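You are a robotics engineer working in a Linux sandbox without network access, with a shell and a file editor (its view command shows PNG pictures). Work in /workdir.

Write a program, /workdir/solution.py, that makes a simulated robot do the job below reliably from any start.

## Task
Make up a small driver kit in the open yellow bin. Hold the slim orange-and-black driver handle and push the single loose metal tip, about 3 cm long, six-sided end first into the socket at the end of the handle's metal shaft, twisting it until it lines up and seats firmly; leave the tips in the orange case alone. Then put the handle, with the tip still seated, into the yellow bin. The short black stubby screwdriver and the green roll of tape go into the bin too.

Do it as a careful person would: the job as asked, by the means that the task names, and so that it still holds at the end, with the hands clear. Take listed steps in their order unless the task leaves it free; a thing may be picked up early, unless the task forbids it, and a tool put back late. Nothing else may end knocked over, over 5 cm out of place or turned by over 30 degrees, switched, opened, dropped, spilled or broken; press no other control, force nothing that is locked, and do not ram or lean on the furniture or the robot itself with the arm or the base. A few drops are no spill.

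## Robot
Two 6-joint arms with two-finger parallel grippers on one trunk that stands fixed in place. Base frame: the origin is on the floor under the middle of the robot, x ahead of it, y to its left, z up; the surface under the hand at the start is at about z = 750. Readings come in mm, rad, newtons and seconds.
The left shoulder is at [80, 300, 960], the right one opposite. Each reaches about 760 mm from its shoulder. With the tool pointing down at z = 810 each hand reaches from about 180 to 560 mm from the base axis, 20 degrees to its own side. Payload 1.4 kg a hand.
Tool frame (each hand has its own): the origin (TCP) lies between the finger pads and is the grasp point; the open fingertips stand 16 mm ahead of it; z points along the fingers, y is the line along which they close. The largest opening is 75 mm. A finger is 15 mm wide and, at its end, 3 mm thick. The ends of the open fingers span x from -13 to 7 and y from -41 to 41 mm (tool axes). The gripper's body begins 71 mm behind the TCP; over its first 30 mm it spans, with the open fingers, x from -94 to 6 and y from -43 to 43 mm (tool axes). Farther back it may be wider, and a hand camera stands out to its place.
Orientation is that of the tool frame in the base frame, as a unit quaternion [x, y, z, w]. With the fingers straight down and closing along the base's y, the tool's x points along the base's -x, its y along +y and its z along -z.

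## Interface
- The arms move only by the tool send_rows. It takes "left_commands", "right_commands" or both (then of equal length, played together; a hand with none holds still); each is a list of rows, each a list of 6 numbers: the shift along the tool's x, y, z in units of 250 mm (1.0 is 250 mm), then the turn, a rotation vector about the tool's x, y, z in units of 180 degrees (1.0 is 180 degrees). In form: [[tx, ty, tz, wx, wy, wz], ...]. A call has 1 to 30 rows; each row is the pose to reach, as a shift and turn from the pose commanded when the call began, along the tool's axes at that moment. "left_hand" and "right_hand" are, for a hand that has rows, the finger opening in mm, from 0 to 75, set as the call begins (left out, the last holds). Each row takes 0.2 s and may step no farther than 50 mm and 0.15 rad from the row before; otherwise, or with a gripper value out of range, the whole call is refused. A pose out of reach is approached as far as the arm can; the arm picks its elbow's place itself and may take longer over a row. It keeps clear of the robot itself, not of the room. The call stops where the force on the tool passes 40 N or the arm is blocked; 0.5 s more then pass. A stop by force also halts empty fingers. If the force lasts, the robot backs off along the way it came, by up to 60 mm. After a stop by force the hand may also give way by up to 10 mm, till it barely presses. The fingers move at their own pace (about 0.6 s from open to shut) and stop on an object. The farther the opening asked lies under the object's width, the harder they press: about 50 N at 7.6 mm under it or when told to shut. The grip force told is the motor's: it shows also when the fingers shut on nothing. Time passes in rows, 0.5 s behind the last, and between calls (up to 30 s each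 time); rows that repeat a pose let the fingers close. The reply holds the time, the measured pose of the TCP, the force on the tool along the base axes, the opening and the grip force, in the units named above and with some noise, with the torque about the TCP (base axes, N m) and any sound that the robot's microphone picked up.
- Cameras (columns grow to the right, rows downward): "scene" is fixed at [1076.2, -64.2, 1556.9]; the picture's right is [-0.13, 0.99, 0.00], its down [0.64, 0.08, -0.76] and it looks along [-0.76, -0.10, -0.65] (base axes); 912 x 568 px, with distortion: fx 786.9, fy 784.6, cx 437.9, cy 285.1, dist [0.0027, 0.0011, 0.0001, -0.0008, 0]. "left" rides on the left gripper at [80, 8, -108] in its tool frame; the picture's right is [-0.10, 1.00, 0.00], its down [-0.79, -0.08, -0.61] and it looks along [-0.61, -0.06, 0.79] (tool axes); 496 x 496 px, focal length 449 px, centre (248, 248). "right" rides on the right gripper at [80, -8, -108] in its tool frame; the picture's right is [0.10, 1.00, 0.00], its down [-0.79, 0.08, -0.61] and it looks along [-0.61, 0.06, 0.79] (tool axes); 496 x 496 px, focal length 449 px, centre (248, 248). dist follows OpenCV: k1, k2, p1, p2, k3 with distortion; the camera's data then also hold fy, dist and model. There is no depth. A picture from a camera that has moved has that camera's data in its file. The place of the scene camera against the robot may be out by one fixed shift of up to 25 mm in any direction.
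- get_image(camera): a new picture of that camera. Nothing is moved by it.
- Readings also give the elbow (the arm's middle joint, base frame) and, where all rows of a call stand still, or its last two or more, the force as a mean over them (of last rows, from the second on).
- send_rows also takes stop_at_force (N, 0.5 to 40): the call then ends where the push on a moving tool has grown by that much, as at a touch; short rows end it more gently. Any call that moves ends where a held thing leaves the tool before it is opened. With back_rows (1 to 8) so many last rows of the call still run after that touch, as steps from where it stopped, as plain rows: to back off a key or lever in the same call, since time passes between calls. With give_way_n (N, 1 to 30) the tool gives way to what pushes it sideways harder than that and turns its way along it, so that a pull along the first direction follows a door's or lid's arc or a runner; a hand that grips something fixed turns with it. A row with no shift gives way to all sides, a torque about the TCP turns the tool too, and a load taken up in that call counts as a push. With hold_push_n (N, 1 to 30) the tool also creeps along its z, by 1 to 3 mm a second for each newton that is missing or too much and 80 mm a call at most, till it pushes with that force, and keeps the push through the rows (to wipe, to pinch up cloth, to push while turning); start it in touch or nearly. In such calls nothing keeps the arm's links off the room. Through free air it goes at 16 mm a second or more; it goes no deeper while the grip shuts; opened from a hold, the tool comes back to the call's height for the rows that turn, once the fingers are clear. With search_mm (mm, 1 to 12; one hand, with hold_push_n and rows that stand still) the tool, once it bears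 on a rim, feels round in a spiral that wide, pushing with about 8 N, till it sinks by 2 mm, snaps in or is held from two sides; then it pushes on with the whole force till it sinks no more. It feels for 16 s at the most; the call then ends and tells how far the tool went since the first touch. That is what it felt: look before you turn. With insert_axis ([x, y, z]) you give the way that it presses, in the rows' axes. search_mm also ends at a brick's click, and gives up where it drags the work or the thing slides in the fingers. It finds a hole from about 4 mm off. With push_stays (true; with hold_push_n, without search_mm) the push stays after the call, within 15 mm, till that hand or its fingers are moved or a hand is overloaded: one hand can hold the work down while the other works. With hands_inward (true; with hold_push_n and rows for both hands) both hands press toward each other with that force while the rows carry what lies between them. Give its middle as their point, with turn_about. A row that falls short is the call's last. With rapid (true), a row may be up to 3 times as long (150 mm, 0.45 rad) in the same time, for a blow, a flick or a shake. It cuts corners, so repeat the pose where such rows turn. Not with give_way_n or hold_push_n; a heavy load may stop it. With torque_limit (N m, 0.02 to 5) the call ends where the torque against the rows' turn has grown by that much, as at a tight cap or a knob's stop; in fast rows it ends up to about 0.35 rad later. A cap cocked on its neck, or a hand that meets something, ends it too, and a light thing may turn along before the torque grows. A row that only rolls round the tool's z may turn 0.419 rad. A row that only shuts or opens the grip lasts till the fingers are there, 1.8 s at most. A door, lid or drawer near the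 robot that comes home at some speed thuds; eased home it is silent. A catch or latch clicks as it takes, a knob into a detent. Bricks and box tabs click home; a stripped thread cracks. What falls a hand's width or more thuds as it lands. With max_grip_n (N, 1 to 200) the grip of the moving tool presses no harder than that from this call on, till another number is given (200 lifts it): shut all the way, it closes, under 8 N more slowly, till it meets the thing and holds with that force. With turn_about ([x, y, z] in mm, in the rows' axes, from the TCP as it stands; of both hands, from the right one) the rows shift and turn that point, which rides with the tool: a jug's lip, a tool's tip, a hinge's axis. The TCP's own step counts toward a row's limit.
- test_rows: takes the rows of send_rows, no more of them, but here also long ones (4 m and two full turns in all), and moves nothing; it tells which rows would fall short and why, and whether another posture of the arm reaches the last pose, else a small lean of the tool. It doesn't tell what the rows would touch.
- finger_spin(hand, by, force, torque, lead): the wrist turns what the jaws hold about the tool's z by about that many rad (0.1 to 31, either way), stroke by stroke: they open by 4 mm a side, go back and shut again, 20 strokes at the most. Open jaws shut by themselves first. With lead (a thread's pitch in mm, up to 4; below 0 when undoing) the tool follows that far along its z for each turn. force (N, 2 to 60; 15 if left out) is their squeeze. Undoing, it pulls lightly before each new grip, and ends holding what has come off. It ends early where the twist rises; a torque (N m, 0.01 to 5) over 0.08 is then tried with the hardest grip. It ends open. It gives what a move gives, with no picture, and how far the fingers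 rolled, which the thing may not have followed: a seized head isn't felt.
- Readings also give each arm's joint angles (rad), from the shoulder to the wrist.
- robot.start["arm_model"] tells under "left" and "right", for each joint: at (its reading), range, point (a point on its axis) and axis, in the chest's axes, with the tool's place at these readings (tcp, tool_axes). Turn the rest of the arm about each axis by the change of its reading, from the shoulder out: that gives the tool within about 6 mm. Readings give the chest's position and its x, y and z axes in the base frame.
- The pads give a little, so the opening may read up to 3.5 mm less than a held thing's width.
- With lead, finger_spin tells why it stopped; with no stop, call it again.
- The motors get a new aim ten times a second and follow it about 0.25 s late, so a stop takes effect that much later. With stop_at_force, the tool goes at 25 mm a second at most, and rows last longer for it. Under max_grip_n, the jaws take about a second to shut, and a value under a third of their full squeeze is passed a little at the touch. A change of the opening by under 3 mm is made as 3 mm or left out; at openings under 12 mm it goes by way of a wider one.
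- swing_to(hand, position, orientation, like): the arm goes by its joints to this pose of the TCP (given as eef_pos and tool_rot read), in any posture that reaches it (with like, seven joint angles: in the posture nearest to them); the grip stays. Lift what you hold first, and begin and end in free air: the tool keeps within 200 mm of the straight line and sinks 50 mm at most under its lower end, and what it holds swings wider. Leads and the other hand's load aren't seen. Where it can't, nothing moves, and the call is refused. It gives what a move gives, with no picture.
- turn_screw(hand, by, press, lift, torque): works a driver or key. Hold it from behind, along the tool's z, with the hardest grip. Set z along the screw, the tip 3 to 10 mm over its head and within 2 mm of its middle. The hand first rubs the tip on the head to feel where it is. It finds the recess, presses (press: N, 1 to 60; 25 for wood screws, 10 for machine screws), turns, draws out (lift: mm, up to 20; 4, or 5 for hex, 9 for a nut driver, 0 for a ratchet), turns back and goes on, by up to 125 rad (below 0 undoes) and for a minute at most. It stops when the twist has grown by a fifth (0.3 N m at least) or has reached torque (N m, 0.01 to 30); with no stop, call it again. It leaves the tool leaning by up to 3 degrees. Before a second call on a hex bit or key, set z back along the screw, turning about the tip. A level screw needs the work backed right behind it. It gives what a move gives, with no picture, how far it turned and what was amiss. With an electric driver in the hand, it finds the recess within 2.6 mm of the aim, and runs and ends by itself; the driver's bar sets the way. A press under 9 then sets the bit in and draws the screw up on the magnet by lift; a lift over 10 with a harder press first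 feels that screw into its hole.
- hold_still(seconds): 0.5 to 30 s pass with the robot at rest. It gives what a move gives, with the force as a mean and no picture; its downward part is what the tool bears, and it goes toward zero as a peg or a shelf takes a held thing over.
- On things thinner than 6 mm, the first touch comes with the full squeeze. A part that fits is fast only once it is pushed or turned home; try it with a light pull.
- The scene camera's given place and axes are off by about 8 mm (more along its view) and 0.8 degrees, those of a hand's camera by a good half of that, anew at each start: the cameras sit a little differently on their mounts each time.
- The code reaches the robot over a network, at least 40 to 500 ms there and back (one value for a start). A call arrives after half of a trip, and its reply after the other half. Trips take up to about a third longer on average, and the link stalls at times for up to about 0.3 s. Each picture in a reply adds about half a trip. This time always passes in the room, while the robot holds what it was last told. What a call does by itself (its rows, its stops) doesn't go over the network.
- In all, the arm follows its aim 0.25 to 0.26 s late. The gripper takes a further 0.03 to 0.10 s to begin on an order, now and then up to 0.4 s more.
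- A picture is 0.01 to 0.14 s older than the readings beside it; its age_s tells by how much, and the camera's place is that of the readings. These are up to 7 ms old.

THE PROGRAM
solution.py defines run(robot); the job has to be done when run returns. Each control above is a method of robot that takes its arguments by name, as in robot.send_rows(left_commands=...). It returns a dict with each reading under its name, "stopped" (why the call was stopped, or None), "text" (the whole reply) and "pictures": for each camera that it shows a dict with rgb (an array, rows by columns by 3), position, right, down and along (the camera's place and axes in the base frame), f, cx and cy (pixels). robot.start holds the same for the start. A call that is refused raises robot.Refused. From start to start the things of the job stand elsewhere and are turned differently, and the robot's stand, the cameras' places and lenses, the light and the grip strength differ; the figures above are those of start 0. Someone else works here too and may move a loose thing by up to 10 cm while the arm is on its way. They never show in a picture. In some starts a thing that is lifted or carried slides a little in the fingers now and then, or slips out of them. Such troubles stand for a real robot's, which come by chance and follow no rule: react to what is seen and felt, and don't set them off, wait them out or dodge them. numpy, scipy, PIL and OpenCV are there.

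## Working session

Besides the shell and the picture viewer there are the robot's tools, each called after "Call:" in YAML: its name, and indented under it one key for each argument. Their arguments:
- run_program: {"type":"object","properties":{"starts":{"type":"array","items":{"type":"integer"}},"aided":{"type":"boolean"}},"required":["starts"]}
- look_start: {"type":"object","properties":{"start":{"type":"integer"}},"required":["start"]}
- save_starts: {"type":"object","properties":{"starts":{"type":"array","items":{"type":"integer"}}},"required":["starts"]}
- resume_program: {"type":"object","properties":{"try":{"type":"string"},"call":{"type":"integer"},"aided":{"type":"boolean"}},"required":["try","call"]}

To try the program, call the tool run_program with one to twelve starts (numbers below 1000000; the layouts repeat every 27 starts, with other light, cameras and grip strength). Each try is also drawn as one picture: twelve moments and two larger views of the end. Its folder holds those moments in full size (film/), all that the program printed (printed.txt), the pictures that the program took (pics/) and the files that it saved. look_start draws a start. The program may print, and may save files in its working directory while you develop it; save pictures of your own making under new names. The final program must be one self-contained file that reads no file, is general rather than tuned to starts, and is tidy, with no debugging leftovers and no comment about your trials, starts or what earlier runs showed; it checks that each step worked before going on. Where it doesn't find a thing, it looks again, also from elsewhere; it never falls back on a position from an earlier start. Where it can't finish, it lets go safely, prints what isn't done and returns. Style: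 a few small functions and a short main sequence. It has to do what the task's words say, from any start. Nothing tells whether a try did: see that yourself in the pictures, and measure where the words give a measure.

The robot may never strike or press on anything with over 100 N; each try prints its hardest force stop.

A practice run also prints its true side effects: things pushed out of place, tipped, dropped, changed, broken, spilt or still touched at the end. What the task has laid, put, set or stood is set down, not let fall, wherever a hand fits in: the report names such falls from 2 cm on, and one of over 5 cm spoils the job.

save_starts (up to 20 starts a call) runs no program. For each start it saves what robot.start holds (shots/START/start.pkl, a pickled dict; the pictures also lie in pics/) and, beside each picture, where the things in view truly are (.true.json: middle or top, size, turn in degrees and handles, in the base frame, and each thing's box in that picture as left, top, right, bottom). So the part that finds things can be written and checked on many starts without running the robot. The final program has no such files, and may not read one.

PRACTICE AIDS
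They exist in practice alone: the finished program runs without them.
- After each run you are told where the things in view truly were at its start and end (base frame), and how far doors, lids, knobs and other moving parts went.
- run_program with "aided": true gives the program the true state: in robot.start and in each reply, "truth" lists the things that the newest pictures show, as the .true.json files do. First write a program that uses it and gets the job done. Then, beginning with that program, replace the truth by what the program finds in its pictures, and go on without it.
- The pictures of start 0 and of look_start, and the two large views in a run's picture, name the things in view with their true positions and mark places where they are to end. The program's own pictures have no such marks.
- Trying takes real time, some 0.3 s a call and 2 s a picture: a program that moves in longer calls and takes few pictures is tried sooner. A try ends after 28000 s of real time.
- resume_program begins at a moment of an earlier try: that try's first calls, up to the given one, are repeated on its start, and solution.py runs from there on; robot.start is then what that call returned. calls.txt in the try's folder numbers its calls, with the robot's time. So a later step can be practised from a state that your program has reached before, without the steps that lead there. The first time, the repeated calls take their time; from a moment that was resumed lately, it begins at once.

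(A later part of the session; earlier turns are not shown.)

```bash
cd /workdir; cat src/f_grip.py src/h_main.py; cat dev_tail.py
```

```text
# ---------------------------------------------------------------- handling things

LOW, HIGH = 835, 945  # heights of the TCP that clear the things on the mat, and the bin
DISCORD = 28  # by how much the two arms may differ on one place
HAND_BODY = np.array([(x, side * y, z) for side in (-1, 0, 1) for x, y, z in (
    (0, 41, 16), (7, 55, -25), (-25, 55, -25), (7, 68, -68), (-45, 68, -68), (-94, 68, -68), (-94, 43, -101),
    (50, 10, -108), (100, 15, -98), (-100, 45, -166), (0, 45, -166), (-44, 45, -240))])
WIDTH = {"tip": 4, "handle": 18, "stubby": 35, "tape": 16}
SQUEEZE = {"tip": 200, "handle": 200, "stubby": 35, "tape": 25}
SURE = {"tip": 0.7, "handle": 0.6, "stubby": 0.62, "tape": 0.7}


@dataclass
class Grip:
    """How a hand takes a thing: its heading against the thing's, its pitch, the TCP's place ahead of and
    beside the thing's centre, and a skew that the closing fingers take out."""
    turn: float
    pitch: float
    ahead: float
    beside: float = 0
    skew: float = 0

    def pose(self, thing):
        yaw = thing.yaw + self.turn
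        p = thing.centre + rz(np.radians(yaw)) @ [self.ahead, self.beside, 0]
        return np.append(p[:2], TABLE + 15), down(yaw + self.skew, self.pitch)


def wall_grips(pitches):
    return [Grip(turn, pitch, -pitch / 5, beside)
            for turn, pitch, beside in product(range(0, 360, 30), pitches, (-24, 24))]


def any_grips(name):
    pitches = (20, 0, -20, -35, -45)
    if name == "tape":
        return wall_grips(pitches)
    return [Grip(turn, pitch, -pitch / 5, 0, skew) for turn, pitch, skew in product((0, 180), pitches, (0, -25, 25))]


class Bench:
    """Finds, takes and sets down the things of the job."""

    def __init__(self, robot):
        self.arms = Arms(robot)
        self.eyes = Eyes(robot, self.arms)
        self.held = {}  # hand: the thing's name and the grip
        self.last_seen, self.taken = {}, {}
        self.bin, self.meetings = None, []

    def free_hands(self):
        return [hand for hand in SIDE if hand not in self.held]

    def bin_distance(self, pose):
        return self.bin.distance(pose[0] + HAND_BODY @ pose[1].T).min() if self.bin else 0

    def comfort(self, hand, pose, margin=0):
        """From 1 for a pose well within reach and clear of the bin down to 0 for one that cannot be taken."""
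        value = min(slack(hand, pose) / 0.3, 1) - 0.25
        if value > 0:
            beyond = pose[0] + 25 * UP + margin * heading(bearing(pose[0] - base(hand))), pose[1]
            value = min(value, slack(hand, beyond) / 0.2 - 0.1, self.bin_distance(pose) / 50 - 0.2)
        return max(value, 0) / 0.75

    def route(self, hand, goal):
        """Joint stations up, across and down to a pose, as low as the bin allows; None if there is no way."""
        start = forward(hand, self.arms.aim(hand))
        for height in (LOW, HIGH):
            up, back = ([inverse(hand, p) for p in column(hand, pose, height)] for pose in (start, goal))
            across = [forward(hand, q) for q in waypoints(hand, [up[-1], back[-1]])]
            if height == HIGH or all(self.bin_distance(pose) > 30 and pose[0][2] > LOW - 20 for pose in across):
                if self.arms.allows(hand, up + back[::-1]):
                    return up + back[::-1]

    def travel(self, hand, goal, gap=None):
        stations = self.route(hand, goal)
        if not stations:
            raise Failed(f"the {hand} arm has no way to {goal[0].round()}")
        self.arms.move(hand, stations, gap)
        self.check_hold(hand)

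    def stand_clear(self, hand, point):
        """Take a hand away from a point at which the other is to work. With a load it stays low over the mat."""
        p, R = self.arms.pose(hand)
        if np.linalg.norm((p - point)[:2]) > 300 and (point[1] - p[1]) * SIDE[hand] < -250:
            return
        if hand in self.held:
            places = FLOOR[::3, ::3].reshape(-1, 3)
            places = places[((point[1] - places[:, 1]) * SIDE[hand] < -310) & (self.eyes.room(places) > 20)]
            for place in sorted(places, key=lambda place: np.linalg.norm(place - p))[:60]:
                pose = np.append(place[:2], LOW), down(bearing(base(hand) - place), self.held[hand][1].pitch)
                if self.comfort(hand, pose) > 0.5 and self.route(hand, pose):
                    return self.travel(hand, pose)
        self.park(hand)

    def park(self, hand):
        out = 30 * SIDE[hand]
        self.travel(hand, (base(hand) + 280 * heading(out) + 15 * UP, down(out + 180)))

    def look_at(self, hand, point, height=HIGH, swing=0):
        """A view of a point on the table from a free hand, or None if the hand cannot get there."""
        yaw = bearing(base(hand) - point) + swing
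        for pitch in (10, 0, -10, -20, -30, -40):
            R = down(yaw, pitch)
            eye, sight = R @ self.eyes.given[hand], R @ [-0.55, 0, 1]
            p = point - eye + sight * (height + eye[2] - point[2]) / sight[2]
            out = (p - base(hand)) * [1, 1, 0]
            pose = p + unit(out) * max(0, 240 - np.linalg.norm(out)), R
            if slack(hand, pose) > 0.1 and (height >= HIGH or self.bin_distance(pose) > 45):
                self.stand_clear(OTHER[hand], p)
                if self.route(hand, pose):
                    self.travel(hand, pose, 75)
                    view = self.eyes.view(hand)
                    self.eyes.chart(view, point, 220)
                    return view

    def sweep(self):
        """Views of the whole table within reach."""
        yield self.eyes.view("scene")
        for inward, radius, hand in product((45, 10, -25, -60), (470, 300), self.free_hands()):
            view = self.look_at(hand, (base(hand) + radius * heading(-inward * SIDE[hand])) * [1, 1, 0] + TABLE * UP)
            if view:
                yield view

    def find_bin(self):
        for view in self.sweep():
            guess, match = spot_bin(view)
            if match > 0.15:
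                with suppress(Failed):
                    return self.look_at_bin(guess)
        raise Failed("the bin was not found")

    def look_at_bin(self, guess):
        """Fit the bin from above its back wall, and return that view."""
        for _ in range(3):
            pose = column("right", (guess.point(15, 0, 0), down(guess.yaw + 180, -10)), 975)[-1]
            self.stand_clear("left", pose[0])
            self.travel("right", pose, None if "right" in self.held else 75)
            view = self.eyes.view("right")
            found, match = fit_bin(view, guess, self.arms.pose("right")[0])
            if match < 0.6:
                found, match = spot_bin(view)
            elif np.linalg.norm(found.centre - guess.centre) < 45 and abs(found.yaw - guess.yaw) < 15:
                self.bin = found
                return view
            if match < 0.2:
                break
            guess = found
        raise Failed("the bin is not where it seemed to be")

    def candidates(self, view, name, centre, reach):
        return [thing for thing in detect(view, name, centre, reach) if not self.bin.covers(thing.centre)
                and min(np.linalg.norm((thing.centre - base(hand))[:2]) for hand in SIDE) < 680]

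    def guesses(self, name):
        if name in self.last_seen:
            yield self.last_seen[name]
        for view in self.sweep():
            found = self.candidates(view, name, FLOOR.mean((0, 1)), 520)
            yield from (thing for thing in found if thing.score > 0.6 * SURE[name])

    def examine(self, guess):
        """Look at a guess from high up and then from close by. Returns the thing if it is there."""
        hand = min(self.free_hands(), key=lambda hand: np.linalg.norm(guess.centre - base(hand)))
        thing, sure = None, SURE[guess.name]
        for swing in (0, 60 * SIDE[hand], -60 * SIDE[hand]):
            view = self.look_at(hand, guess.centre, HIGH, swing)
            found = view and self.candidates(view, guess.name, guess.centre, 160)
            if found and found[0].score > sure:
                thing = guess = found[0]
                view = self.look_at(hand, thing.centre, LOW, swing)
                if not view:
                    break
                view.trust = 0.75
                closer = self.candidates(view, thing.name, thing.centre, 130)
                if closer and closer[0].score > sure:
                    return closer[0]
            elif found and found[0].score > 0.6 * sure:
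                guess = found[0]
            elif guess.score < sure:
                break
        return thing

    def find(self, name):
        for guess in self.guesses(name):
            thing = self.examine(guess)
            if thing:
                self.last_seen[name] = thing
                return thing
        raise Failed(f"the {name} was not found")

    def choose_grip(self, thing, hand, grips):
        """The best of these grips that a hand can take on a thing, or None."""
        radius = np.linalg.norm((thing.centre - base(hand))[:2])
        natural = np.interp(radius, [200, 320, 480, 620], [20, 0, 0, -30])
        rated = []
        for grip in grips:
            p, R = pose = grip.pose(thing)
            comfort = self.comfort(hand, pose)
            if comfort > 0:
                outer_finger = p + rz(np.radians(thing.yaw + grip.turn)) @ [0, 1.8 * grip.beside, 0]
                room = min(self.eyes.room([outer_finger])[0], 30) if grip.beside else 0
                rated.append((comfort + room / 25 - abs(grip.pitch - natural) / 50 - abs(grip.skew) / 40, grip))
        for _, grip in sorted(rated, key=lambda pair: -pair[0])[:12]:
            self.stand_clear(OTHER[hand], thing.centre)
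            if self.route(hand, raised(grip.pose(thing), -8)):
                return grip

    def choose_place(self, name, hand, grip, taker=None, grips=()):
        """Where a hand can lay a thing on bare mat so that `taker` can take it with one of `grips`."""
        for thing in self.last_seen.values():
            self.eyes.mark(thing, False)
        places = FLOOR[::3, ::3].reshape(-1, 3) + SHAPES[name].height * UP
        for arm in (hand, taker or hand):
            places = places[abs(np.linalg.norm((places - base(arm))[:, :2], axis=1) - 410) < 150]
        things = [Thing(name, place, yaw) for place in places for yaw in range(0, 360, 20)]
        rooms = self.eyes.room([thing.spine() for thing in things]).min(1) - SHAPES[name].radius
        best, top = None, 0
        for k in np.argsort(-rooms):
            space = min(rooms[k], 60) / 30
            if rooms[k] < 20 or space + 1 <= top:
                break
            comfort = self.comfort(hand, grip.pose(things[k]))
            if taker and comfort > max(top - space, 0):
                comfort = min(comfort, max(self.comfort(taker, g.pose(things[k]), DISCORD) for g in grips if not g.skew))
            if comfort > max(top - space, 0.15):
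                best, top = things[k], space + comfort
        if not best and taker:
            raise Failed(f"there is no room to hand the {name} over")
        return best or self.taken[name]

    def check_hold(self, hand):
        if hand in self.held:
            name, _ = self.held[hand]
            if not 0.3 * WIDTH[name] < self.arms.gap(hand) < WIDTH[name] + 4:
                self.release(hand)
                raise Failed(f"the {hand} hand does not hold the {name}")

    def release(self, hand):
        (name, grip), (p, R) = self.held.pop(hand), self.arms.pose(hand)
        self.last_seen[name] = Thing(name, np.append(p[:2], TABLE), bearing(R[:, 0]) - grip.turn, 1.0)
        self.arms.set_gap(hand, min(max(WIDTH[name], self.arms.gap(hand)) + 12, 75))

    def seated(self):
        return self.arms.sounds[-1:] == ["snap"]

    def in_bin(self, name):
        """Whether a thing was let go at the bin and shows in it."""
        if name not in self.last_seen or self.bin.distance(self.last_seen[name].centre) > 40:
            return False
        found = detect(self.look_at_bin(self.bin), name, self.bin.centre, 140, yellow)
        return any(self.bin.distance(thing.centre) < 15 and thing.score > 0.7 * SURE[name] for thing in found)

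    def sight(self, hand, thing):
        """The thing again, as a hand right over it sees it."""
        view = self.eyes.view(hand)
        view.trust = 0.9
        seen = refine(view, match(view, thing.name, thing.centre, 45, 1.5, thing.yaw + np.arange(-15, 16, 6)))
        if seen.score < 0.45:
            raise Failed(f"the {thing.name} does not lie as it did")
        turn = (seen.yaw - thing.yaw + 90) % 180 - 90
        ray = seen.centre - view.origin
        return replace(seen, yaw=thing.yaw + turn * (thing.name != "tape"), slant=ray / ray[2] - UP)

    def sight_tip(self, hand, tip, table_error):
        """The tip again, placed by its six-sided end, from a hand that stands on the mat round it."""
        view, end = self.eyes.view(hand), tip.centre + 14 * heading(tip.yaw)
        view.origin[2] -= table_error
        seen, score = find_tip_end(view, end, -heading(tip.yaw), 9)
        if score < 0.5:
            raise Failed("the tip does not lie between the fingers")
        return replace(tip, centre=tip.centre + (seen - end) * [1, 1, 0])

    def settle(self, hand, thing, grip):
        """Set the open fingers on the mat round a thing, till they are in place. Returns the thing as last seen."""
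        seen, table_error = thing, 0
        for _ in range(6):
            goal = raised(grip.pose(thing), table_error)
            self.arms.touch(hand, goal)
            p = self.arms.pose(hand)[0]
            table_error = p[2] - TABLE - 15
            if table_error > 12:
                raise Failed(f"the fingers came down on top of something at the {thing.name}")
            self.arms.learn(hand, inverse(hand, (np.append(goal[0][:2], p[2]), goal[1])), 0.8)
            if thing.name == "tip":
                thing = self.sight_tip(hand, thing, table_error)
            else:
                thing = replace(seen, centre=seen.centre + seen.slant * table_error)
            ahead, beside, _ = (p - grip.pose(thing)[0]) @ rz(np.radians(thing.yaw + grip.turn))
            exact = thing.name == "tip" and grip.ahead
            if abs(ahead) < (0.9 if exact else 3.5) and abs(beside) < 3.5 and abs(p[2] - goal[0][2]) < 1.5:
                break
        return thing

    def approach(self, hand, thing, grip):
        """Bring the open fingers over a thing. Returns it as seen from there."""
        height = max(2 * SHAPES[thing.name].height + 10, 24)
        self.travel(hand, raised(grip.pose(thing), height), WIDTH[thing.name] + 18)
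        for _ in range(3):
            self.arms.hover(hand, raised(grip.pose(thing), height))
            before, thing = thing, self.sight(hand, thing)
            steady = np.linalg.norm(thing.centre - before.centre) < 7 and abs(thing.yaw - before.yaw) < 8
            if steady or slack(hand, grip.pose(thing)) < 0:
                break
        return thing

    def pick(self, hand, thing, grip):
        name, arms = thing.name, self.arms
        if name == "tip" and grip.skew:  # a first pinch turns it square to the fingers
            thing = self.settle(hand, thing, replace(grip, ahead=0))
            arms.set_gap(hand, 0)
            arms.set_gap(hand, WIDTH[name] + 18)
            thing, grip = replace(thing, yaw=thing.yaw + grip.skew), replace(grip, skew=0)
        self.taken[name] = self.settle(hand, thing, grip)
        self.held[hand] = name, replace(grip, skew=0)
        arms.set_gap(hand, 0, SQUEEZE[name])
        self.check_hold(hand)
        self.eyes.mark(self.last_seen.pop(name), True)
        self.lift(hand, raised(arms.pose(hand), 10))

    def lift(self, hand, pose, height=LOW):
        self.arms.move(hand, [inverse(hand, p) for p in column(hand, pose, height)])
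        self.check_hold(hand)

    def put(self, hand, pose, leeway):
        """Set the held thing down and let go, unless the hand is stopped more than `leeway` too high."""
        self.travel(hand, raised(pose, 20))
        self.arms.touch(hand, pose)
        self.check_hold(hand)
        too_high = self.arms.pose(hand)[0][2] - pose[0][2]
        if too_high < leeway:
            self.arms.follow(hand, [inverse(hand, raised(pose, too_high))])
            self.release(hand)
        self.lift(hand, raised(pose, max(too_high, 0) + 10))
        return hand not in self.held

    def lay_down(self, hand, taker=None, grips=()):
        name, grip = self.held[hand]
        place = self.choose_place(name, hand, grip, taker, grips)
        if OTHER[hand] in self.free_hands():
            self.look_at(OTHER[hand], place.centre)
            place = self.choose_place(name, hand, grip, taker, grips)
        self.stand_clear(OTHER[hand], place.centre)
        if not self.put(hand, grip.pose(place), 25):
            self.eyes.mark(place, False)
            raise Failed(f"something lies where the {name} was to go")

    def fetch(self, name, hand, grips):
        """Get a thing into a hand with one of these grips, laying it down in between where needed."""
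        for _ in range(3):
            for holder, (held, grip) in list(self.held.items()):
                if held == name and holder == hand and grip in grips:
                    return
                if held == name or holder == hand:
                    self.lay_down(holder, *((hand, grips) if held == name else ()))
            thing = self.find(name)
            helpers = sorted(self.free_hands(), key=lambda free: np.linalg.norm(thing.centre - base(free)))
            for taker, choice in [(hand, grips)] + [(helper, any_grips(name)) for helper in helpers]:
                grip = self.choose_grip(thing, taker, choice)
                if grip:
                    thing = self.approach(taker, thing, grip)
                    if slack(taker, grip.pose(thing)) > 0.04:
                        self.pick(taker, thing, grip)
                        break
            else:
                raise Failed(f"the {name} cannot be reached")
        raise Failed(f"the {name} could not be brought into the {hand} hand")

    def recover(self):
        """After a setback, see what the hands still hold and raise them."""
        for hand in SIDE:
            with suppress(Failed):
                self.check_hold(hand)
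            with suppress(Failed):
                self.lift(hand, raised(self.arms.pose(hand), 5))
                self.arms.align(hand)

    def clear_hands(self):
        """Lay down whatever is held, and take both hands out of the way."""
        for hand in 2 * list(SIDE):
            with suppress(Failed):
                if hand in self.held:
                    self.lay_down(hand)
                self.park(hand)


# ---------------------------------------------------------------- the job

BIN_PLACES = {"handle": (122, -26), "stubby": (122, 18), "tape": (183, 0)}  # from the back wall, from the middle
ATTEMPTS = 5


def find_bin(bench, attempt):
    bench.clear_hands()
    bench.eyes.chart(bench.eyes.view("scene"), FLOOR[0, 0], np.inf)
    bench.find_bin()


def seat_tip(bench, attempt):
    parts = [("handle", "left", HANDLE_GRIPS), ("tip", "right", TIP_GRIPS)]
    for part in parts[::-1] if attempt % 2 else parts:
        bench.fetch(*part)
    Mating(bench).seat()


def bin_pose(bin, name, pitch, spread=1):
    """Where the hand sets a thing down in the bin, leaning so that its body stays between the walls."""
    along, across = np.array(BIN_PLACES[name]) * [1, spread]
    return bin.point(max(along, 122 - 1.1 * pitch), across, 15), down(bin.yaw + 180, pitch, -0.62 * across)


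def stow(bench, attempt, name):
    if bench.in_bin(name):
        return
    if name == "handle" and not bench.seated():
        seat_tip(bench, attempt)
    pitches = (-20, -30, -40) if name == "tape" else (0, -10, -20, -30)
    pitch = next((p for p in pitches if slack("right", raised(bin_pose(bench.bin, name, p), 20)) > 0.1), None)
    if pitch is None:
        raise Failed("the bin is out of reach")
    grips = wall_grips([pitch]) if name == "tape" else [Grip(0, pitch, -24 * (name == "handle") - pitch / 5)]
    bench.fetch(name, "right", grips)
    for spread, leeway in ((1, 15), (0.6, 22), (0, 40)):
        bench.look_at_bin(bench.bin)
        if bench.put("right", bin_pose(bench.bin, name, pitch, spread), leeway):
            break
    if not bench.in_bin(name):
        raise Failed(f"the {name} does not show in the bin")


def persist(bench, step, *arguments):
    """Try a step till it works; returns whether it did."""
    for attempt in range(ATTEMPTS):
        try:
            step(bench, attempt, *arguments)
            return True
        except (Failed, ValueError) as failure:
            print(f"Setback: {failure}.")
            bench.recover()
            if attempt:
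                bench.clear_hands()
    return False


def run(robot):
    bench = Bench(robot)
    bin_found = persist(bench, find_bin)
    for name in ("handle", "stubby", "tape"):
        if not (bin_found and persist(bench, stow, name)):
            print(f"Not done: the {name} is not in the bin.")
    if not bench.seated():
        print("Not done: the tip is not seated in the handle.")
    bench.clear_hands()


# ---- development only
import pickle, traceback, time
np.set_printoptions(precision=1, suppress=True, linewidth=200)
_out = open('out.txt', 'w'); _log = []; _st = {'n': 0, 'depth': 0}
def note(*a): print(' ' * _st['depth'] + f"[{_st['n']}]", *a, file=_out, flush=True)
def _fmt(x):
    if isinstance(x, Thing): return f'{x.name}{x.centre[:2]} {x.yaw:.0f} s{x.score:.2f}'
    if isinstance(x, Grip): return f'G({x.turn},{x.pitch},{x.ahead},{x.beside},{x.skew})'
    if isinstance(x, Bin): return f'bin{x.centre[:2]} {x.yaw:.1f}'
    if isinstance(x, tuple) and len(x) == 2 and getattr(x[1], 'shape', 0) == (3, 3): return f'{x[0]} x{x[1][:,0].round(2).tolist()} y{x[1][:,1].round(2).tolist()}'
    if isinstance(x, list) and len(x) > 3: return f'list{len(x)}'
    if isinstance(x, (list, tuple)): return '(' + ', '.join(_fmt(y) for y in x) + ')'
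    if isinstance(x, (float, np.floating)): return f'{x:.2f}'
    if isinstance(x, (str, int, np.ndarray, bool, type(None))): return str(x)
    return ''
def _wrap(owner, name, before=False, extra=None):
    f = owner[name] if isinstance(owner, dict) else getattr(owner, name)
    def g(*a, **k):
        if before: note(name, *map(_fmt, a)); _st['depth'] += 1
        try: r = f(*a, **k)
        except Exception as e:
            if not getattr(e, 'noted', 0): e.noted = 1; note('!!', name, repr(e))
            raise
        finally:
            if before: _st['depth'] -= 1
        if not before: note(name, *map(_fmt, a), '->', _fmt(r), extra(*a) if extra else '')
        return r
    if isinstance(owner, dict): owner[name] = g
    else: setattr(owner, name, g)
for n in ('approach', 'pick', 'put', 'lay_down', 'find', 'look_at_bin'): _wrap(Bench, n, True)
for n in ('in_bin', 'candidates', 'choose_grip', 'choose_place', 'sight', 'sight_tip'): _wrap(Bench, n)
_wrap(globals(), 'fit_bin')
_wrap(Mating, '__init__', extra=lambda s, b: f'socket {s.socket[0]} {np.degrees(Rotation.from_matrix((ry(np.radians(20)) @ rz(np.pi)).T @ s.socket[1]).as_rotvec())} tip {s.tip[0]} {np.degrees(Rotation.from_matrix(s.tip[1]).as_rotvec())}')
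_wrap(Arms, 'touch', extra=lambda s, h, p: s.pose(h)[0] - p[0])
_wrap(Arms, 'set_gap', extra=lambda s, h, *g: s.gap(h))
_wrap(Mating, 'look', extra=lambda s, r: f'shift {s.shift} bend {np.degrees(s.bend)} off {s.offset()}')
for n in ('place', 'creep', 'press'): _wrap(Mating, n, extra=lambda s, *a: f'off {s.offset()} {s.arms.sounds} gap {s.arms.gap("right")}')
_wrap(Mating, 'meet', extra=lambda s: _fmt(s.mouth()))
_look = Mating.look
def _look2(s, reach):
    r = _look(s, reach); m = s.mouth(); t = compose(s.arms.pose('right'), s.tip)
    back = Rotation.from_rotvec(-s.bend).as_matrix()
    _log.append((_st['n'], 'geo', {'right': (m, t), 'left': (compose(s.arms.pose('left'), s.socket), (t[0] - s.shift, back @ t[1]))}, None, None)); return r
Mating.look = _look2
class _Robot:
    def __init__(s, r): s.r, s.start, s.Refused, s.last = r, r.start, r.Refused, r.start
    def __getattr__(s, name):
        def call(**k):
            _st['n'] += 1; rep = getattr(s.r, name)(**k)
            if name == 'get_image':
                pic = dict(rep['pictures'][k['camera']]); _log.append((_st['n'], k['camera'], pic, {a: b for a, b in s.last.items() if a not in ('pictures', 'truth', 'arm_model', 'text')}, rep.get('truth')))
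            elif name == 'test_rows':
                if 'fall short' in rep['text']: note('test', rep['text'][:130])
            else:
                s.last = rep
                if rep.get('heard'): note('HEARD', rep['heard'])
                if rep['stopped'] or 'out of reach' in rep['text']: note('STOP', rep['stopped'], [v for a, v in rep.items() if 'out of reach' in a])
            return rep
        return call
_run = run
ATTEMPTS = 3
def print(*a, _p=print, **k):
    if 'file' in k: return _p(*a, **k)
    note('PRINT', *a); _p(*a)
_Eyes = Eyes.__init__
def _keep(s, *a): _Eyes(s, *a); _st['eyes'] = s
Eyes.__init__ = _keep
def run(robot):
    try: _run(_Robot(robot))
    except Exception: note(traceback.format_exc()[-900:])
    note('END', _st['eyes'].place, round(time.process_time()))
    pickle.dump(_log, open('log.pkl', 'wb'))
```

```bash
cd /workdir; cat src/c_see.py src/d_bin.py src/e_eyes.py; cat mt.sh lg.sh geo.py exp_head.py exp1.py
```

```text
# ---------------------------------------------------------------- pictures

class View:
    """A picture with its camera. Colours are scaled so that the pale mat is white, and its shadows grey."""

    def __init__(self, picture, origin, axes):
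        self.origin, self.axes = origin, axes
        self.focal = np.array([picture["f"], picture.get("fy", picture["f"])])
        self.centre = np.array([picture["cx"], picture["cy"]]) - 0.5
        self.dist = picture.get("dist", np.zeros(5))
        rgb = picture["rgb"].astype(np.float32)
        top = rgb.max(2)
        pale = rgb.min(2) > 0.68 * top
        pale &= top >= np.percentile(top[pale], 70)
        image = rgb / np.median(rgb[pale], 0)
        grey = ramp(light(image), 0.2, 0.3) * ramp(np.ptp(image, axis=2) / (light(image) + 0.05), 0.3, 0.15)
        grey *= ramp(abs(image @ np.float32([1, -2, 1])) / (light(image) + 0.05), 0.14, 0.07)
        cast = cv2.GaussianBlur(image * grey[..., None], (0, 0), 7) + 0.02
        self.image = image * (cast[..., :1] / cast[..., 2:]) ** np.float32([-0.5, 0, 0.5])
        self.open = np.ones(top.shape, np.float32)
        self.trust = 0.5  # how well a part of a thing is taken to fit where it is out of sight

    def mask_fingers(self, pose, gap):
        """Mark where the camera's own gripper hides the room."""
        p, R = pose
        rows, columns = np.indices(self.open.shape)
        flat = (np.stack([columns, rows], -1) - self.centre) / self.focal
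        eye, ray = (self.origin - p) @ R, np.dstack([flat, self.open]) @ self.axes.T @ R
        step = (eye[0] - 9) / np.maximum(-ray[..., 0], 1e-3)
        y, z = eye[1] + ray[..., 1] * step, eye[2] + ray[..., 2] * step
        y_far = abs(eye[1] + ray[..., 1] * step * (1.2 + (16 - z) / 100))
        beside = abs(y) > gap / 2 + 8 + (16 - z) / 2.5
        self.open *= (z > 19) | ((z > -66) & ((y_far < gap / 2) | beside))

    def pixel(self, points):
        u = ((points - self.origin) @ self.axes).astype(np.float32)
        x, y = np.moveaxis(np.clip(u[..., :2] / np.maximum(u[..., 2:], 1), -1.3, 1.3), -1, 0)
        k1, k2, p1, p2, k3 = self.dist
        r = x * x + y * y
        bent = [x * k + 2 * p1 * x * y + p2 * (r + 2 * x * x), y * k + 2 * p2 * x * y + p1 * (r + 2 * y * y)]
        return (np.stack(bent, -1) * self.focal + self.centre).astype(np.float32)

    def sample(self, points):
        return cv2.remap(self.image, self.pixel(points), None, cv2.INTER_LINEAR)

    def rate(self, colour, points, hidden):
        """How well a table of points shows a colour, from 0 to 1; `hidden` for those out of sight."""
        pixels = self.pixel(points)
        seen = cv2.remap(self.open, pixels, None, cv2.INTER_NEAREST)
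        return np.where(seen, colour(cv2.remap(self.image, pixels, None, cv2.INTER_LINEAR)), hidden)

    def strip(self, start, along, across, s, t):
        return self.sample(start + s[:, None, None] * along + t[None, :, None] * across)

    def frame(self, point, axis):
        """For a rod through a point: the direction across it in the picture, and that toward the camera."""
        across = unit(np.cross(axis, point - self.origin))
        return across, np.cross(axis, across)


def light(c):
    return (c[..., 0] + c[..., 1] + c[..., 2]) / 3


def warmth(c):
    return (c[..., 0] - c[..., 2]) / (c[..., 0] + c[..., 2] + 0.1)


def hue(c):
    return (c[..., 1] - c[..., 2]) / np.maximum(c[..., 0] - c[..., 2], 0.02)


def orange(c):
    return ramp(warmth(c), 0.22, 0.38) * ramp(hue(c), 0.75, 0.65) * ramp(c[..., 0], 0.3, 0.45)


def yellow(c):
    return ramp(warmth(c), 0.1, 0.22) * ramp(hue(c), 0.6, 0.7)


def brass(c):
    return ramp(warmth(c), 0.02, 0.11) * ramp(warmth(c), 0.6, 0.45) * ramp(hue(c), 0.35, 0.55)


def bright_brass(c):
    return brass(c) * ramp(light(c), 0.17, 0.32)


def green(c):
    return ramp((c[..., 1] - np.maximum(c[..., 0], c[..., 2])) / (c[..., 1] + 0.05), 0.06, 0.15)


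def black(c):
    return ramp(light(c), 0.6, 0.42) * ramp(abs(c[..., 0] - c[..., 1]) / (light(c) + 0.1), 0.16, 0.08)


def contrast(c):
    """For points in pairs, inside and outside of a black body."""
    inside, outside = c[:, ::2], c[:, 1::2]
    brighter = ramp(light(outside) / (light(inside) + 0.02), 1.05, 1.5)
    return np.repeat(np.maximum(brighter, black(inside) - black(outside)), 2, axis=1)


def mat(c):
    return ramp(light(c), 0.3, 0.5) * ramp(abs(warmth(c)), 0.16, 0.06) * (1 - green(c))


def other_than(colour):
    return lambda c: 1 - colour(c)


# ---------------------------------------------------------------- finding things on the table

def band(start, end, radius):
    """Points on the near side of a cylinder, as (along, across, toward the camera)."""
    return np.array([(s, radius * t, radius * np.sqrt(1 - t * t))
                     for s in np.linspace(start, end, 8) for t in (-0.85, -0.45, 0, 0.45, 0.85)])


def flanks(colour, start, end, offset):
    """The ground on either side of a rod."""
    return [(colour, np.array([(s, side * (offset + k), 0) for s in np.linspace(start, end, 8) for k in (0, 2)]))
            for side in (-1, 1)]


def outlines(start, end, radius, depth=1):
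    """The two edges of a dark rod."""
    return [(contrast, np.array([(s, side * t, 0) for s in np.linspace(start, end, 6) for k in (2.5, 4.5)
                                 for t in (depth * (radius - k), radius + k)])) for side in (-1, 1)]


def rim(end, radius, degrees):
    """The outline of a dark rod's flat end; a fourth coordinate runs across the rod toward that outline."""
    out = np.sign(end)
    return contrast, np.array([(end + out * k, (radius + k) * np.sin(a), 0, out * (radius + k) * np.cos(a))
                               for a in np.radians(degrees) for k in (-2.5, 2.5, -4.5, 4.5)])


def ring(height, radii, start=0, end=360):
    return np.array([(height, *(r * heading(a))[:2]) for r in radii for a in np.arange(start, end, 15)])


@dataclass
class Shape:
    """A turned body: its radius, its ends along its axis, the height of its middle over the table, and
    the colours that groups of points show. The first colour is the one that catches the eye."""
    radius: float
    ends: tuple
    height: float
    marks: list


SHAPES = {  # the axis points to the tip's six-sided end, the handle's socket, the stubby's blade
    "tip": Shape(2.2, (-14, 14), 2, [
        (bright_brass, band(-2, 13, 2)), (brass, band(-13, -4, 1)), (mat, ring(0, (20, 26, 32))[:, [1, 2, 0]]),
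        *flanks(other_than(brass), -2, 14, 3), *flanks(other_than(brass), -14, -4, 2.3),
        (other_than(brass), band(15, 17, 2)), (other_than(brass), band(-17, -15, 1))]),
    "handle": Shape(9, (-52, 68), 9, [
        (orange, band(-2.5, 15, 8.4)), (orange, band(23, 37, 3.7)), (black, band(-39, -4.5, 9.1)),
        (other_than(orange), band(40.5, 49, 4.8)), *flanks(other_than(orange), 24, 50, 5), *outlines(-37, -6, 9.1)]),
    "stubby": Shape(17.5, (-20, 70), 17, [
        (black, band(-15, 15, 16)), (black, band(20, 29, 11)), *outlines(-13, 10, 17),
        rim(-19, 15, range(-60, 61, 20)), rim(31, 12, (-75, -55, -35, 35, 55, 75)), *outlines(44, 68, 2, 0),
        (contrast, np.array([(s, t, 0) for t in (-1, 0, 1) for s in (63, 77, 66, 83)]))]),
    "tape": Shape(31, (0, 0), 9.5, [
        (green, ring(9.5, (23, 26, 30))), (other_than(green), ring(9.5, (12, 19.5))),
        (other_than(green), np.r_[ring(9.5, (33,), 180), ring(-9.5, (33,), 0, 180)])]),
}


@dataclass
class Thing:
    name: str
    centre: np.ndarray
    yaw: float
    score: float = 0.0
    slant: np.ndarray = 0  # by how much it lies elsewhere for each mm that the table is higher

    def spine(self):
        return self.centre + np.linspace(*SHAPES[self.name].ends, 8)[:, None] * heading(self.yaw)


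def grid(reach, step):
    """Level offsets up to `reach` either way, as a table."""
    steps = np.arange(-int(reach / step), int(reach / step) + 1) * step
    return np.stack(np.meshgrid(steps, steps, [0], indexing="ij"), -1)[:, :, 0]


def blurred(table, sigma):
    return cv2.GaussianBlur(table.astype(np.float32), (0, 0), sigma, borderType=cv2.BORDER_CONSTANT)


def best_first(things):
    return sorted(things, key=lambda thing: -thing.score)


def match(view, name, centre, reach, step, yaws):
    """The best fit of a thing's shape within `reach` of `centre`."""
    axes = [UP if name == "tape" else heading(yaw) for yaw in yaws]
    frames = np.array([[axis, *view.frame(centre, axis)] for axis in axes])
    frames = np.concatenate([frames, frames[:, 2:] * np.sign(frames[:, :1] @ (centre - view.origin))[..., None]], 1)
    centres = centre + grid(reach, step).reshape(-1, 3)
    score = 1.0
    for k, (colour, marks) in enumerate(SHAPES[name].marks):
        points = (centres[:, None, None] + marks @ frames[:, :marks.shape[1]]).reshape(-1, len(marks), 3)
        score = score * np.sqrt(0.02 + 0.98 * view.rate(colour, points, view.trust if k else 0.1).mean(1))
    best = score >= 0.995 * score.max()
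    place, turn = np.divmod(np.flatnonzero(best)[best.sum() // 2], len(yaws))
    return Thing(name, centres[place], yaws[turn] % 360, score.max())


def refine(view, thing):
    for step, turn in ((1.0, 3), (0.4, 1)):
        yaws = thing.yaw + turn * np.arange(-3, 4)
        yaws = {"tape": [0], "tip": [*yaws, *yaws + 180]}.get(thing.name, yaws)
        thing = match(view, thing.name, thing.centre, 4 * step, step, yaws)
    return thing


def detect(view, name, centre, reach, ground=mat):
    """What looks like the named thing within `reach` of `centre`, the best fit first."""
    shape = SHAPES[name]
    step = min(3.0, shape.radius / 2.2)
    points = np.array([centre[0], centre[1], TABLE + shape.height]) + grid(reach, step)
    colour, around = view.rate(shape.marks[0][0], points, 0), max(2.3 * shape.radius, 10) / step
    blob = blurred(colour, shape.radius / step)
    peaks = (blob == ndimage.maximum_filter(blob, int(30 / step))) & (blob > 0.02)
    blob = np.maximum(blob - 1.6 * blurred(colour, around), blob / 20) * blurred(view.rate(ground, points, 0.8), around) ** 2
    yaws = np.arange(0, 1 if name == "tape" else 360, 5)
    found = [match(view, name, point, 6 * step + 2, max(step, 1.5), yaws[::3])
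             for point in points[peaks][np.argsort(-blob[peaks])[:7]]]
    found = [match(view, name, thing.centre, 4 * step + 2, max(0.7 * step, 1), yaws) for thing in best_first(found)[:3]]
    return best_first(refine(view, thing) for thing in best_first(found)[:2])


def find_end(view, point, axis, colour, radius, length, reach):
    """The end of a coloured rod that runs along `axis` from near `point`, and how clearly it shows."""
    across, _ = view.frame(point, axis)
    s, t = np.arange(-reach - 4, reach + length, 0.2), np.arange(-reach - radius - 2, reach + radius + 2, 0.2)
    strip = colour(view.strip(point, axis, across, s, t)).astype(np.float32)
    s, t = np.meshgrid(np.arange(-4, length, 0.2), np.arange(-radius - 2, radius + 2, 0.2), indexing="ij")
    rod, front, sides = (s > 0) & (abs(t) < radius), (s < 0) & (abs(t) < radius), (s > 0) & (abs(t) > radius)
    kernel = rod / rod.sum() - front / front.sum() / 2 - sides / sides.sum() / 2
    score = cv2.matchTemplate(strip, kernel.astype(np.float32), cv2.TM_CCORR)
    i, j = np.unravel_index(score.argmax(), score.shape)
    return point + axis * (0.2 * i - reach) + across * (0.2 * j - reach), score[i, j]


def find_tip_end(view, end, axis, reach):
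    """The middle of the tip's six-sided end, whose face shows, and how clearly."""
    rim = 2 * view.frame(end, axis)[1]
    seen, score = find_end(view, end - rim, axis, brass, 2.1, 8, reach)
    return seen + rim, score


FLOOR = np.array([330, 50, TABLE]) + grid(600, 10)


# ---------------------------------------------------------------- the bin

BIN_LENGTH, BIN_WIDTH, BIN_HEIGHT, BIN_FRONT = 235, 150, 125, 65


@dataclass
class Bin:
    """The middle of the bin's floor, and the heading of its length toward the low front wall."""
    centre: np.ndarray
    yaw: float

    def point(self, along, across, height):
        """A point by its distance from the back wall, from the centre line and from the floor."""
        return self.centre + rz(np.radians(self.yaw)) @ [along - BIN_LENGTH / 2, across, height]

    def distance(self, points):
        half = np.array([BIN_LENGTH, BIN_WIDTH, BIN_HEIGHT]) / 2
        local = (points - self.centre) @ rz(np.radians(self.yaw)) - UP * half
        return np.linalg.norm(np.maximum(abs(local) - half, 0), axis=-1)

    def covers(self, point):
        return self.distance(np.append(point[:2], TABLE + 50)) == 0

    def faces(self):
        corners = np.array([(0, -1), (0, 1), (1, 1), (1, -1)]) * [BIN_LENGTH, BIN_WIDTH / 2]
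        tops = (BIN_HEIGHT, BIN_HEIGHT, BIN_FRONT, BIN_HEIGHT)
        faces = [[(*a, 0), (*b, 0), (*b, top), (*a, top)] for a, b, top in zip(corners, np.roll(corners, -1, 0), tops)]
        return np.array([[self.point(*corner) for corner in face] for face in [*faces, np.c_[corners, [0] * 4]]])


def fit_bin(view, guess, hand=None):
    """The bin near a guess whose outline best matches the yellow in a view, and how well it does.
    From a hand at a given place the view's height and tilt are fitted too."""
    colour = yellow(view.image)
    gain = colour - (0.3 + 0.7 * mat(view.image)) * (1 - colour) * view.open

    def outline(x):
        faces = Bin(guess.centre + [x[0], x[1], 0], guess.yaw + x[2] / 2).faces()
        if hand is not None:
            faces = hand + (faces + x[3] * UP - hand) @ turned(heading(guess.yaw + 90) * x[4] / 5)
        mask = np.zeros(gain.shape, np.uint8)
        for pixels in view.pixel(faces):
            cv2.fillConvexPoly(mask, (pixels * 16).astype(np.int32), 1, shift=4)
        return mask > 0

    x = np.zeros(3 if hand is None else 5)
    for step in (30, 15, 8):
        simplex = x + step * np.r_[np.eye(len(x)), [[-0.3] * len(x)]]
        x = optimize.minimize(lambda x: -gain[outline(x)].sum() / gain.size, x, method="Nelder-Mead",
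                              options={"initial_simplex": simplex, "xatol": 0.5, "fatol": 1e-4}).x
    match = gain[outline(x)].sum() / max(colour.sum(), 0.3 * outline(x).sum(), 1)
    return Bin(guess.centre + [x[0], x[1], 0], guess.yaw + x[2] / 2), match


def spot_bin(view):
    """A rough place of the bin, and how well it matches the view."""
    blob = cv2.GaussianBlur(view.rate(yellow, FLOOR + 65 * UP, 0), (0, 0), 5)
    centre = FLOOR.reshape(-1, 3)[blob.argmax()] + 3 * UP
    fits = [fit_bin(view, Bin(centre, bearing(centre) + turn)) for turn in (-45, 0, 45)]
    return max(fits, key=lambda fit: fit[1])


# ---------------------------------------------------------------- the cameras

def camera_axes(picture):
    return np.column_stack([picture["right"], picture["down"], picture["along"]])


def fingertips(gray):
    """The pixels of the two open fingertips, which stand dark before a brighter ground."""
    gray, found = cv2.GaussianBlur(gray, (0, 0), 0.8), []
    for left, top in ((50, 120), (296, 120)):
        window = gray[top:top + 170, left:left + 150]
        level = (np.percentile(window[-25:], 15) + np.median(window[:60])) / 2
        labels, _ = ndimage.label(window <= level)
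        rows, columns = np.nonzero(labels == 1 + np.bincount(labels[-1], minlength=2)[1:].argmax())
        first = rows.min(initial=170)
        found.append([left + np.median(np.append(columns[rows <= first + 3], 75)), top + first - 0.5])
    return np.array(found)


class Eyes:
    """Takes views. Learns from the fingertips where each hand camera sits, and keeps a map of the bare mat."""

    def __init__(self, robot, arms):
        self.robot, self.arms = robot, arms
        self.given, self.place, self.axes, self.brightest = {}, {}, {}, {}
        for hand in SIDE:
            picture, (p, R) = robot.start["pictures"][hand], arms.pose(hand)
            self.given[hand] = self.place[hand] = (picture["position"] - p) @ R
            self.axes[hand] = R.T @ camera_axes(picture)
            self.brightest[hand] = picture["rgb"].mean(2)
        self.bare = np.zeros(FLOOR.shape[:2])

    def calibrate(self, hand, picture):
        self.brightest[hand] = np.maximum(self.brightest[hand], picture["rgb"].mean(2))
        flat = (fingertips(self.brightest[hand]) + 0.5 - [picture["cx"], picture["cy"]]) / picture["f"]
        rays = np.c_[flat, [1, 1]] @ self.axes[hand].T
        rays /= rays[:, 2:]
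        place = [6, 0, 16] - rays.mean(0) * 78 / (rays[1, 1] - rays[0, 1])
        if np.linalg.norm(place - self.given[hand]) < 16 and abs(rays[0, 0] - rays[1, 0]) < 0.03:
            self.place[hand] = place

    def view(self, camera):
        picture = self.arms.listen(self.robot.get_image(camera=camera))["pictures"][camera]
        if camera == "scene":
            return View(picture, np.array(picture["position"]), camera_axes(picture))
        if self.arms.gap(camera) > 73:
            self.calibrate(camera, picture)
        p, R = self.arms.pose(camera)
        view = View(picture, p + R @ self.place[camera], R @ self.axes[camera])
        view.mask_fingers((p, R), self.arms.gap(camera))
        return view

    def chart(self, view, centre, reach):
        near = np.linalg.norm((FLOOR - centre)[..., :2], axis=-1) < reach
        self.bare = np.where(near, view.rate(mat, FLOOR, self.bare), self.bare)

    def mark(self, thing, bare):
        apart = np.linalg.norm((FLOOR[:, :, None] - thing.spine())[..., :2], axis=-1).min(-1)
        self.bare[apart < SHAPES[thing.name].radius + 15] = bare

    def room(self, points):
        """How far points lie from anything but bare mat."""
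        free = ndimage.distance_transform_edt(np.pad(self.bare[1:-1, 1:-1] > 0.5, 1)) * 10
        return ndimage.map_coordinates(free, (np.array(points) - FLOOR[0, 0]).T[:2] / 10, order=1).T


# one line per start: mating trace and setbacks
for d in /workdir/runs/$1*; do r=$(basename $d); sh /workdir/lg.sh $r '__init__|meet |look |press|PRINT' 150 | sed 's/gap.*//; s/.*press.* off/p/; s/.*look [0-9]* -> \([^ ]*\).*/L\1/; s/== .workdir.runs.//; s/.out.txt//; s/\[\]//; s/__init__//; s/.*PRINT/!!/; s/: the commanded pose.*//' | tr '\n' ' ' | sed "s/  */ /g; s/\['snap'\] p.*\['snap'\]/SNAP/" | cut -c1-${2:-700}; echo; done
# lg.sh RUN [pattern]
for f in /workdir/runs/$1*/out.txt; do echo "== $f"; grep -v '^  File\|^    \|^ *~\|^$' $f | sed 's/ x\[[^]]*\] y\[[^]]*\]//g; s/-> None//; s/  */ /g' | grep -E "${2:-.}" | cut -c1-${3:-170}; done
from lv import *
def draw(e,place,m,t,r=60,k=4):
    v=mkview(e,place); c=v.pixel(m[0][None])[0]; c=np.round(c)+[0,10*(1 if e[1]=='right' else -1)]
    im=np.ascontiguousarray(e[2]['rgb'][...,::-1]); im=(255*(im/255.)**.6).astype(np.uint8); im=crop(im,c[0],c[1],r,k)
    P=lambda X:((v.pixel(np.array(X))-c+r-.5+.5)*k-.5).round().astype(np.int32)
    def hexa(F,x,R): return [F[0]+F[1]@[x,R*np.cos(a),R*np.sin(a)] for a in np.arange(6)*np.pi/3]
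    def circ(F,x,R): return [F[0]+F[1]@[x,R*np.cos(a),R*np.sin(a)] for a in np.arange(24)*np.pi/12]
    cv2.polylines(im,[P(hexa(m,0,2.45)),P(circ(m,0,5)),P(circ(m,11,5))],True,(0,255,0),1); cv2.polylines(im,[P(hexa(t,0,2.3)),P(hexa(t,-8,2.3))],True,(255,0,255),1)
    cv2.putText(im,f'{e[0]} {e[1]}',(3,18),0,.6,(0,0,255),2); return im
if __name__=='__main__':
    L,place=loadrun(sys.argv[1]); ims=[]; G=[i for i,e in enumerate(L) if e[1]=='geo']
    for i in eval('G['+sys.argv[2]+']'):
        for e in L[i-2:i]: ims.append(draw(e,place,*L[i][2][e[1]]))
    montage(ims,min(4,len(ims)),size=400)

# ---- experiment harness
import pickle, time
np.set_printoptions(precision=1, suppress=True, linewidth=200)
class _R:
    def __init__(s, r):
        s.r, s.Refused = r, r.Refused
        s.start = dict(r.start); s.start['pictures'] = {h: r.get_image(camera=h)['pictures'][h] for h in SIDE}
    def __getattr__(s, n): return getattr(s.r, n)
def setup(robot, left, right):
    bench = Bench(_R(robot))
    bench.eyes.place = {'left': np.array(left), 'right': np.array(right)}
    bench.held = {'left': ('handle', HANDLE_GRIPS[0]), 'right': ('tip', TIP_GRIPS[0])}
    for h in SIDE: bench.arms.align(h)
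    return bench
def peek(m):
    """true offset by the cameras, without changing the estimate"""
    keep = m.shift, m.bend
    r = m.look(3); o = m.offset(); m.shift, m.bend = keep
    return f'{o}' + ('' if r < 3 else '?')
def relturn(m):
    return np.degrees(Rotation.from_matrix(m.mouth()[1].T @ compose(m.arms.pose('right'), m.tip)[1]).as_rotvec())
def trial(m, base_frames, first, tilt, z0, fa, fl, y0=0, tw=0):
    TILT = [tw, tilt, 0]
    m.tip, m.socket = base_frames
    m.measure(); base_frames = m.tip, m.socket
    if first == 'corner':
        m.tip, m.socket = [(p, R @ rx(-np.pi / 6)) for p, R in base_frames]
    for _ in range(5):
        m.place([-6, 0, z0], TILT, 3)
        if m.look(8) < 1.5: break
    m.creep(np.array([-3, y0, z0]))
    d = m.look(3)
    m.creep(np.array([-0.3, y0, z0]))
    o = [f'{first} t{tilt} y{y0} tw{tw} d{d:.1f} {m.key[1]}']
    def log(tag): o.append(f'{tag}{m.offset()}')
    log('c')
    m.press([0, y0, z0], m.key[1], [1, 0, 0], 4); log('t')
    m.press([0.5, 0, 0], m.key[1], [fa, 0, fl], 8); log('s')
    ok = False
    for twist in (0, 12, -12, 24, -24):
        if np.linalg.norm(m.offset()[1:]) > 6: break
        m.press([0.5, 0, 0], [tw + twist, 7, 0], [fa, 0, fl * 0.75], 8); log(f'{twist}')
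        if m.offset()[0] > 3.8 and np.linalg.norm(m.offset()[1:]) < 5:
            m.press([2, 0, 0], [tw + twist, 0, 0], [fa, 0, 0], 6); log('u')
            ok = m.offset()[0] > 5 and np.linalg.norm(m.offset()[1:]) < 4
            break
    print('OK ' if ok else 'no ', *o, m.arms.sounds or '')
    m.press([m.offset()[0] - 2, 0, 0], m.key[1], [0, 0, 0], 4)
    m.press([-25, 0, 0], m.key[1], [0, 0, 0])
    m.arms.move('left', [m.home])
    return base_frames
def run(robot):
    bench = setup(robot, [79.4, 9.2, -109.6], [81.9, -6.1, -110.6])
    m = Mating(bench); m.shift = np.array([-3.6, 17.4, 13.6])
    f = m.tip, m.socket; m.home = m.arms.joints('left')
    for y0, tw in ((0, -10), (0, 18), (0, -18), (1, 12), (-1, -12), (0, 28)):
        for args in (('corner', 16, -2, 2, 2), ('flat', 16, -1.8, 2, 2)):
            f = trial(m, f, *args, y0, tw)
```

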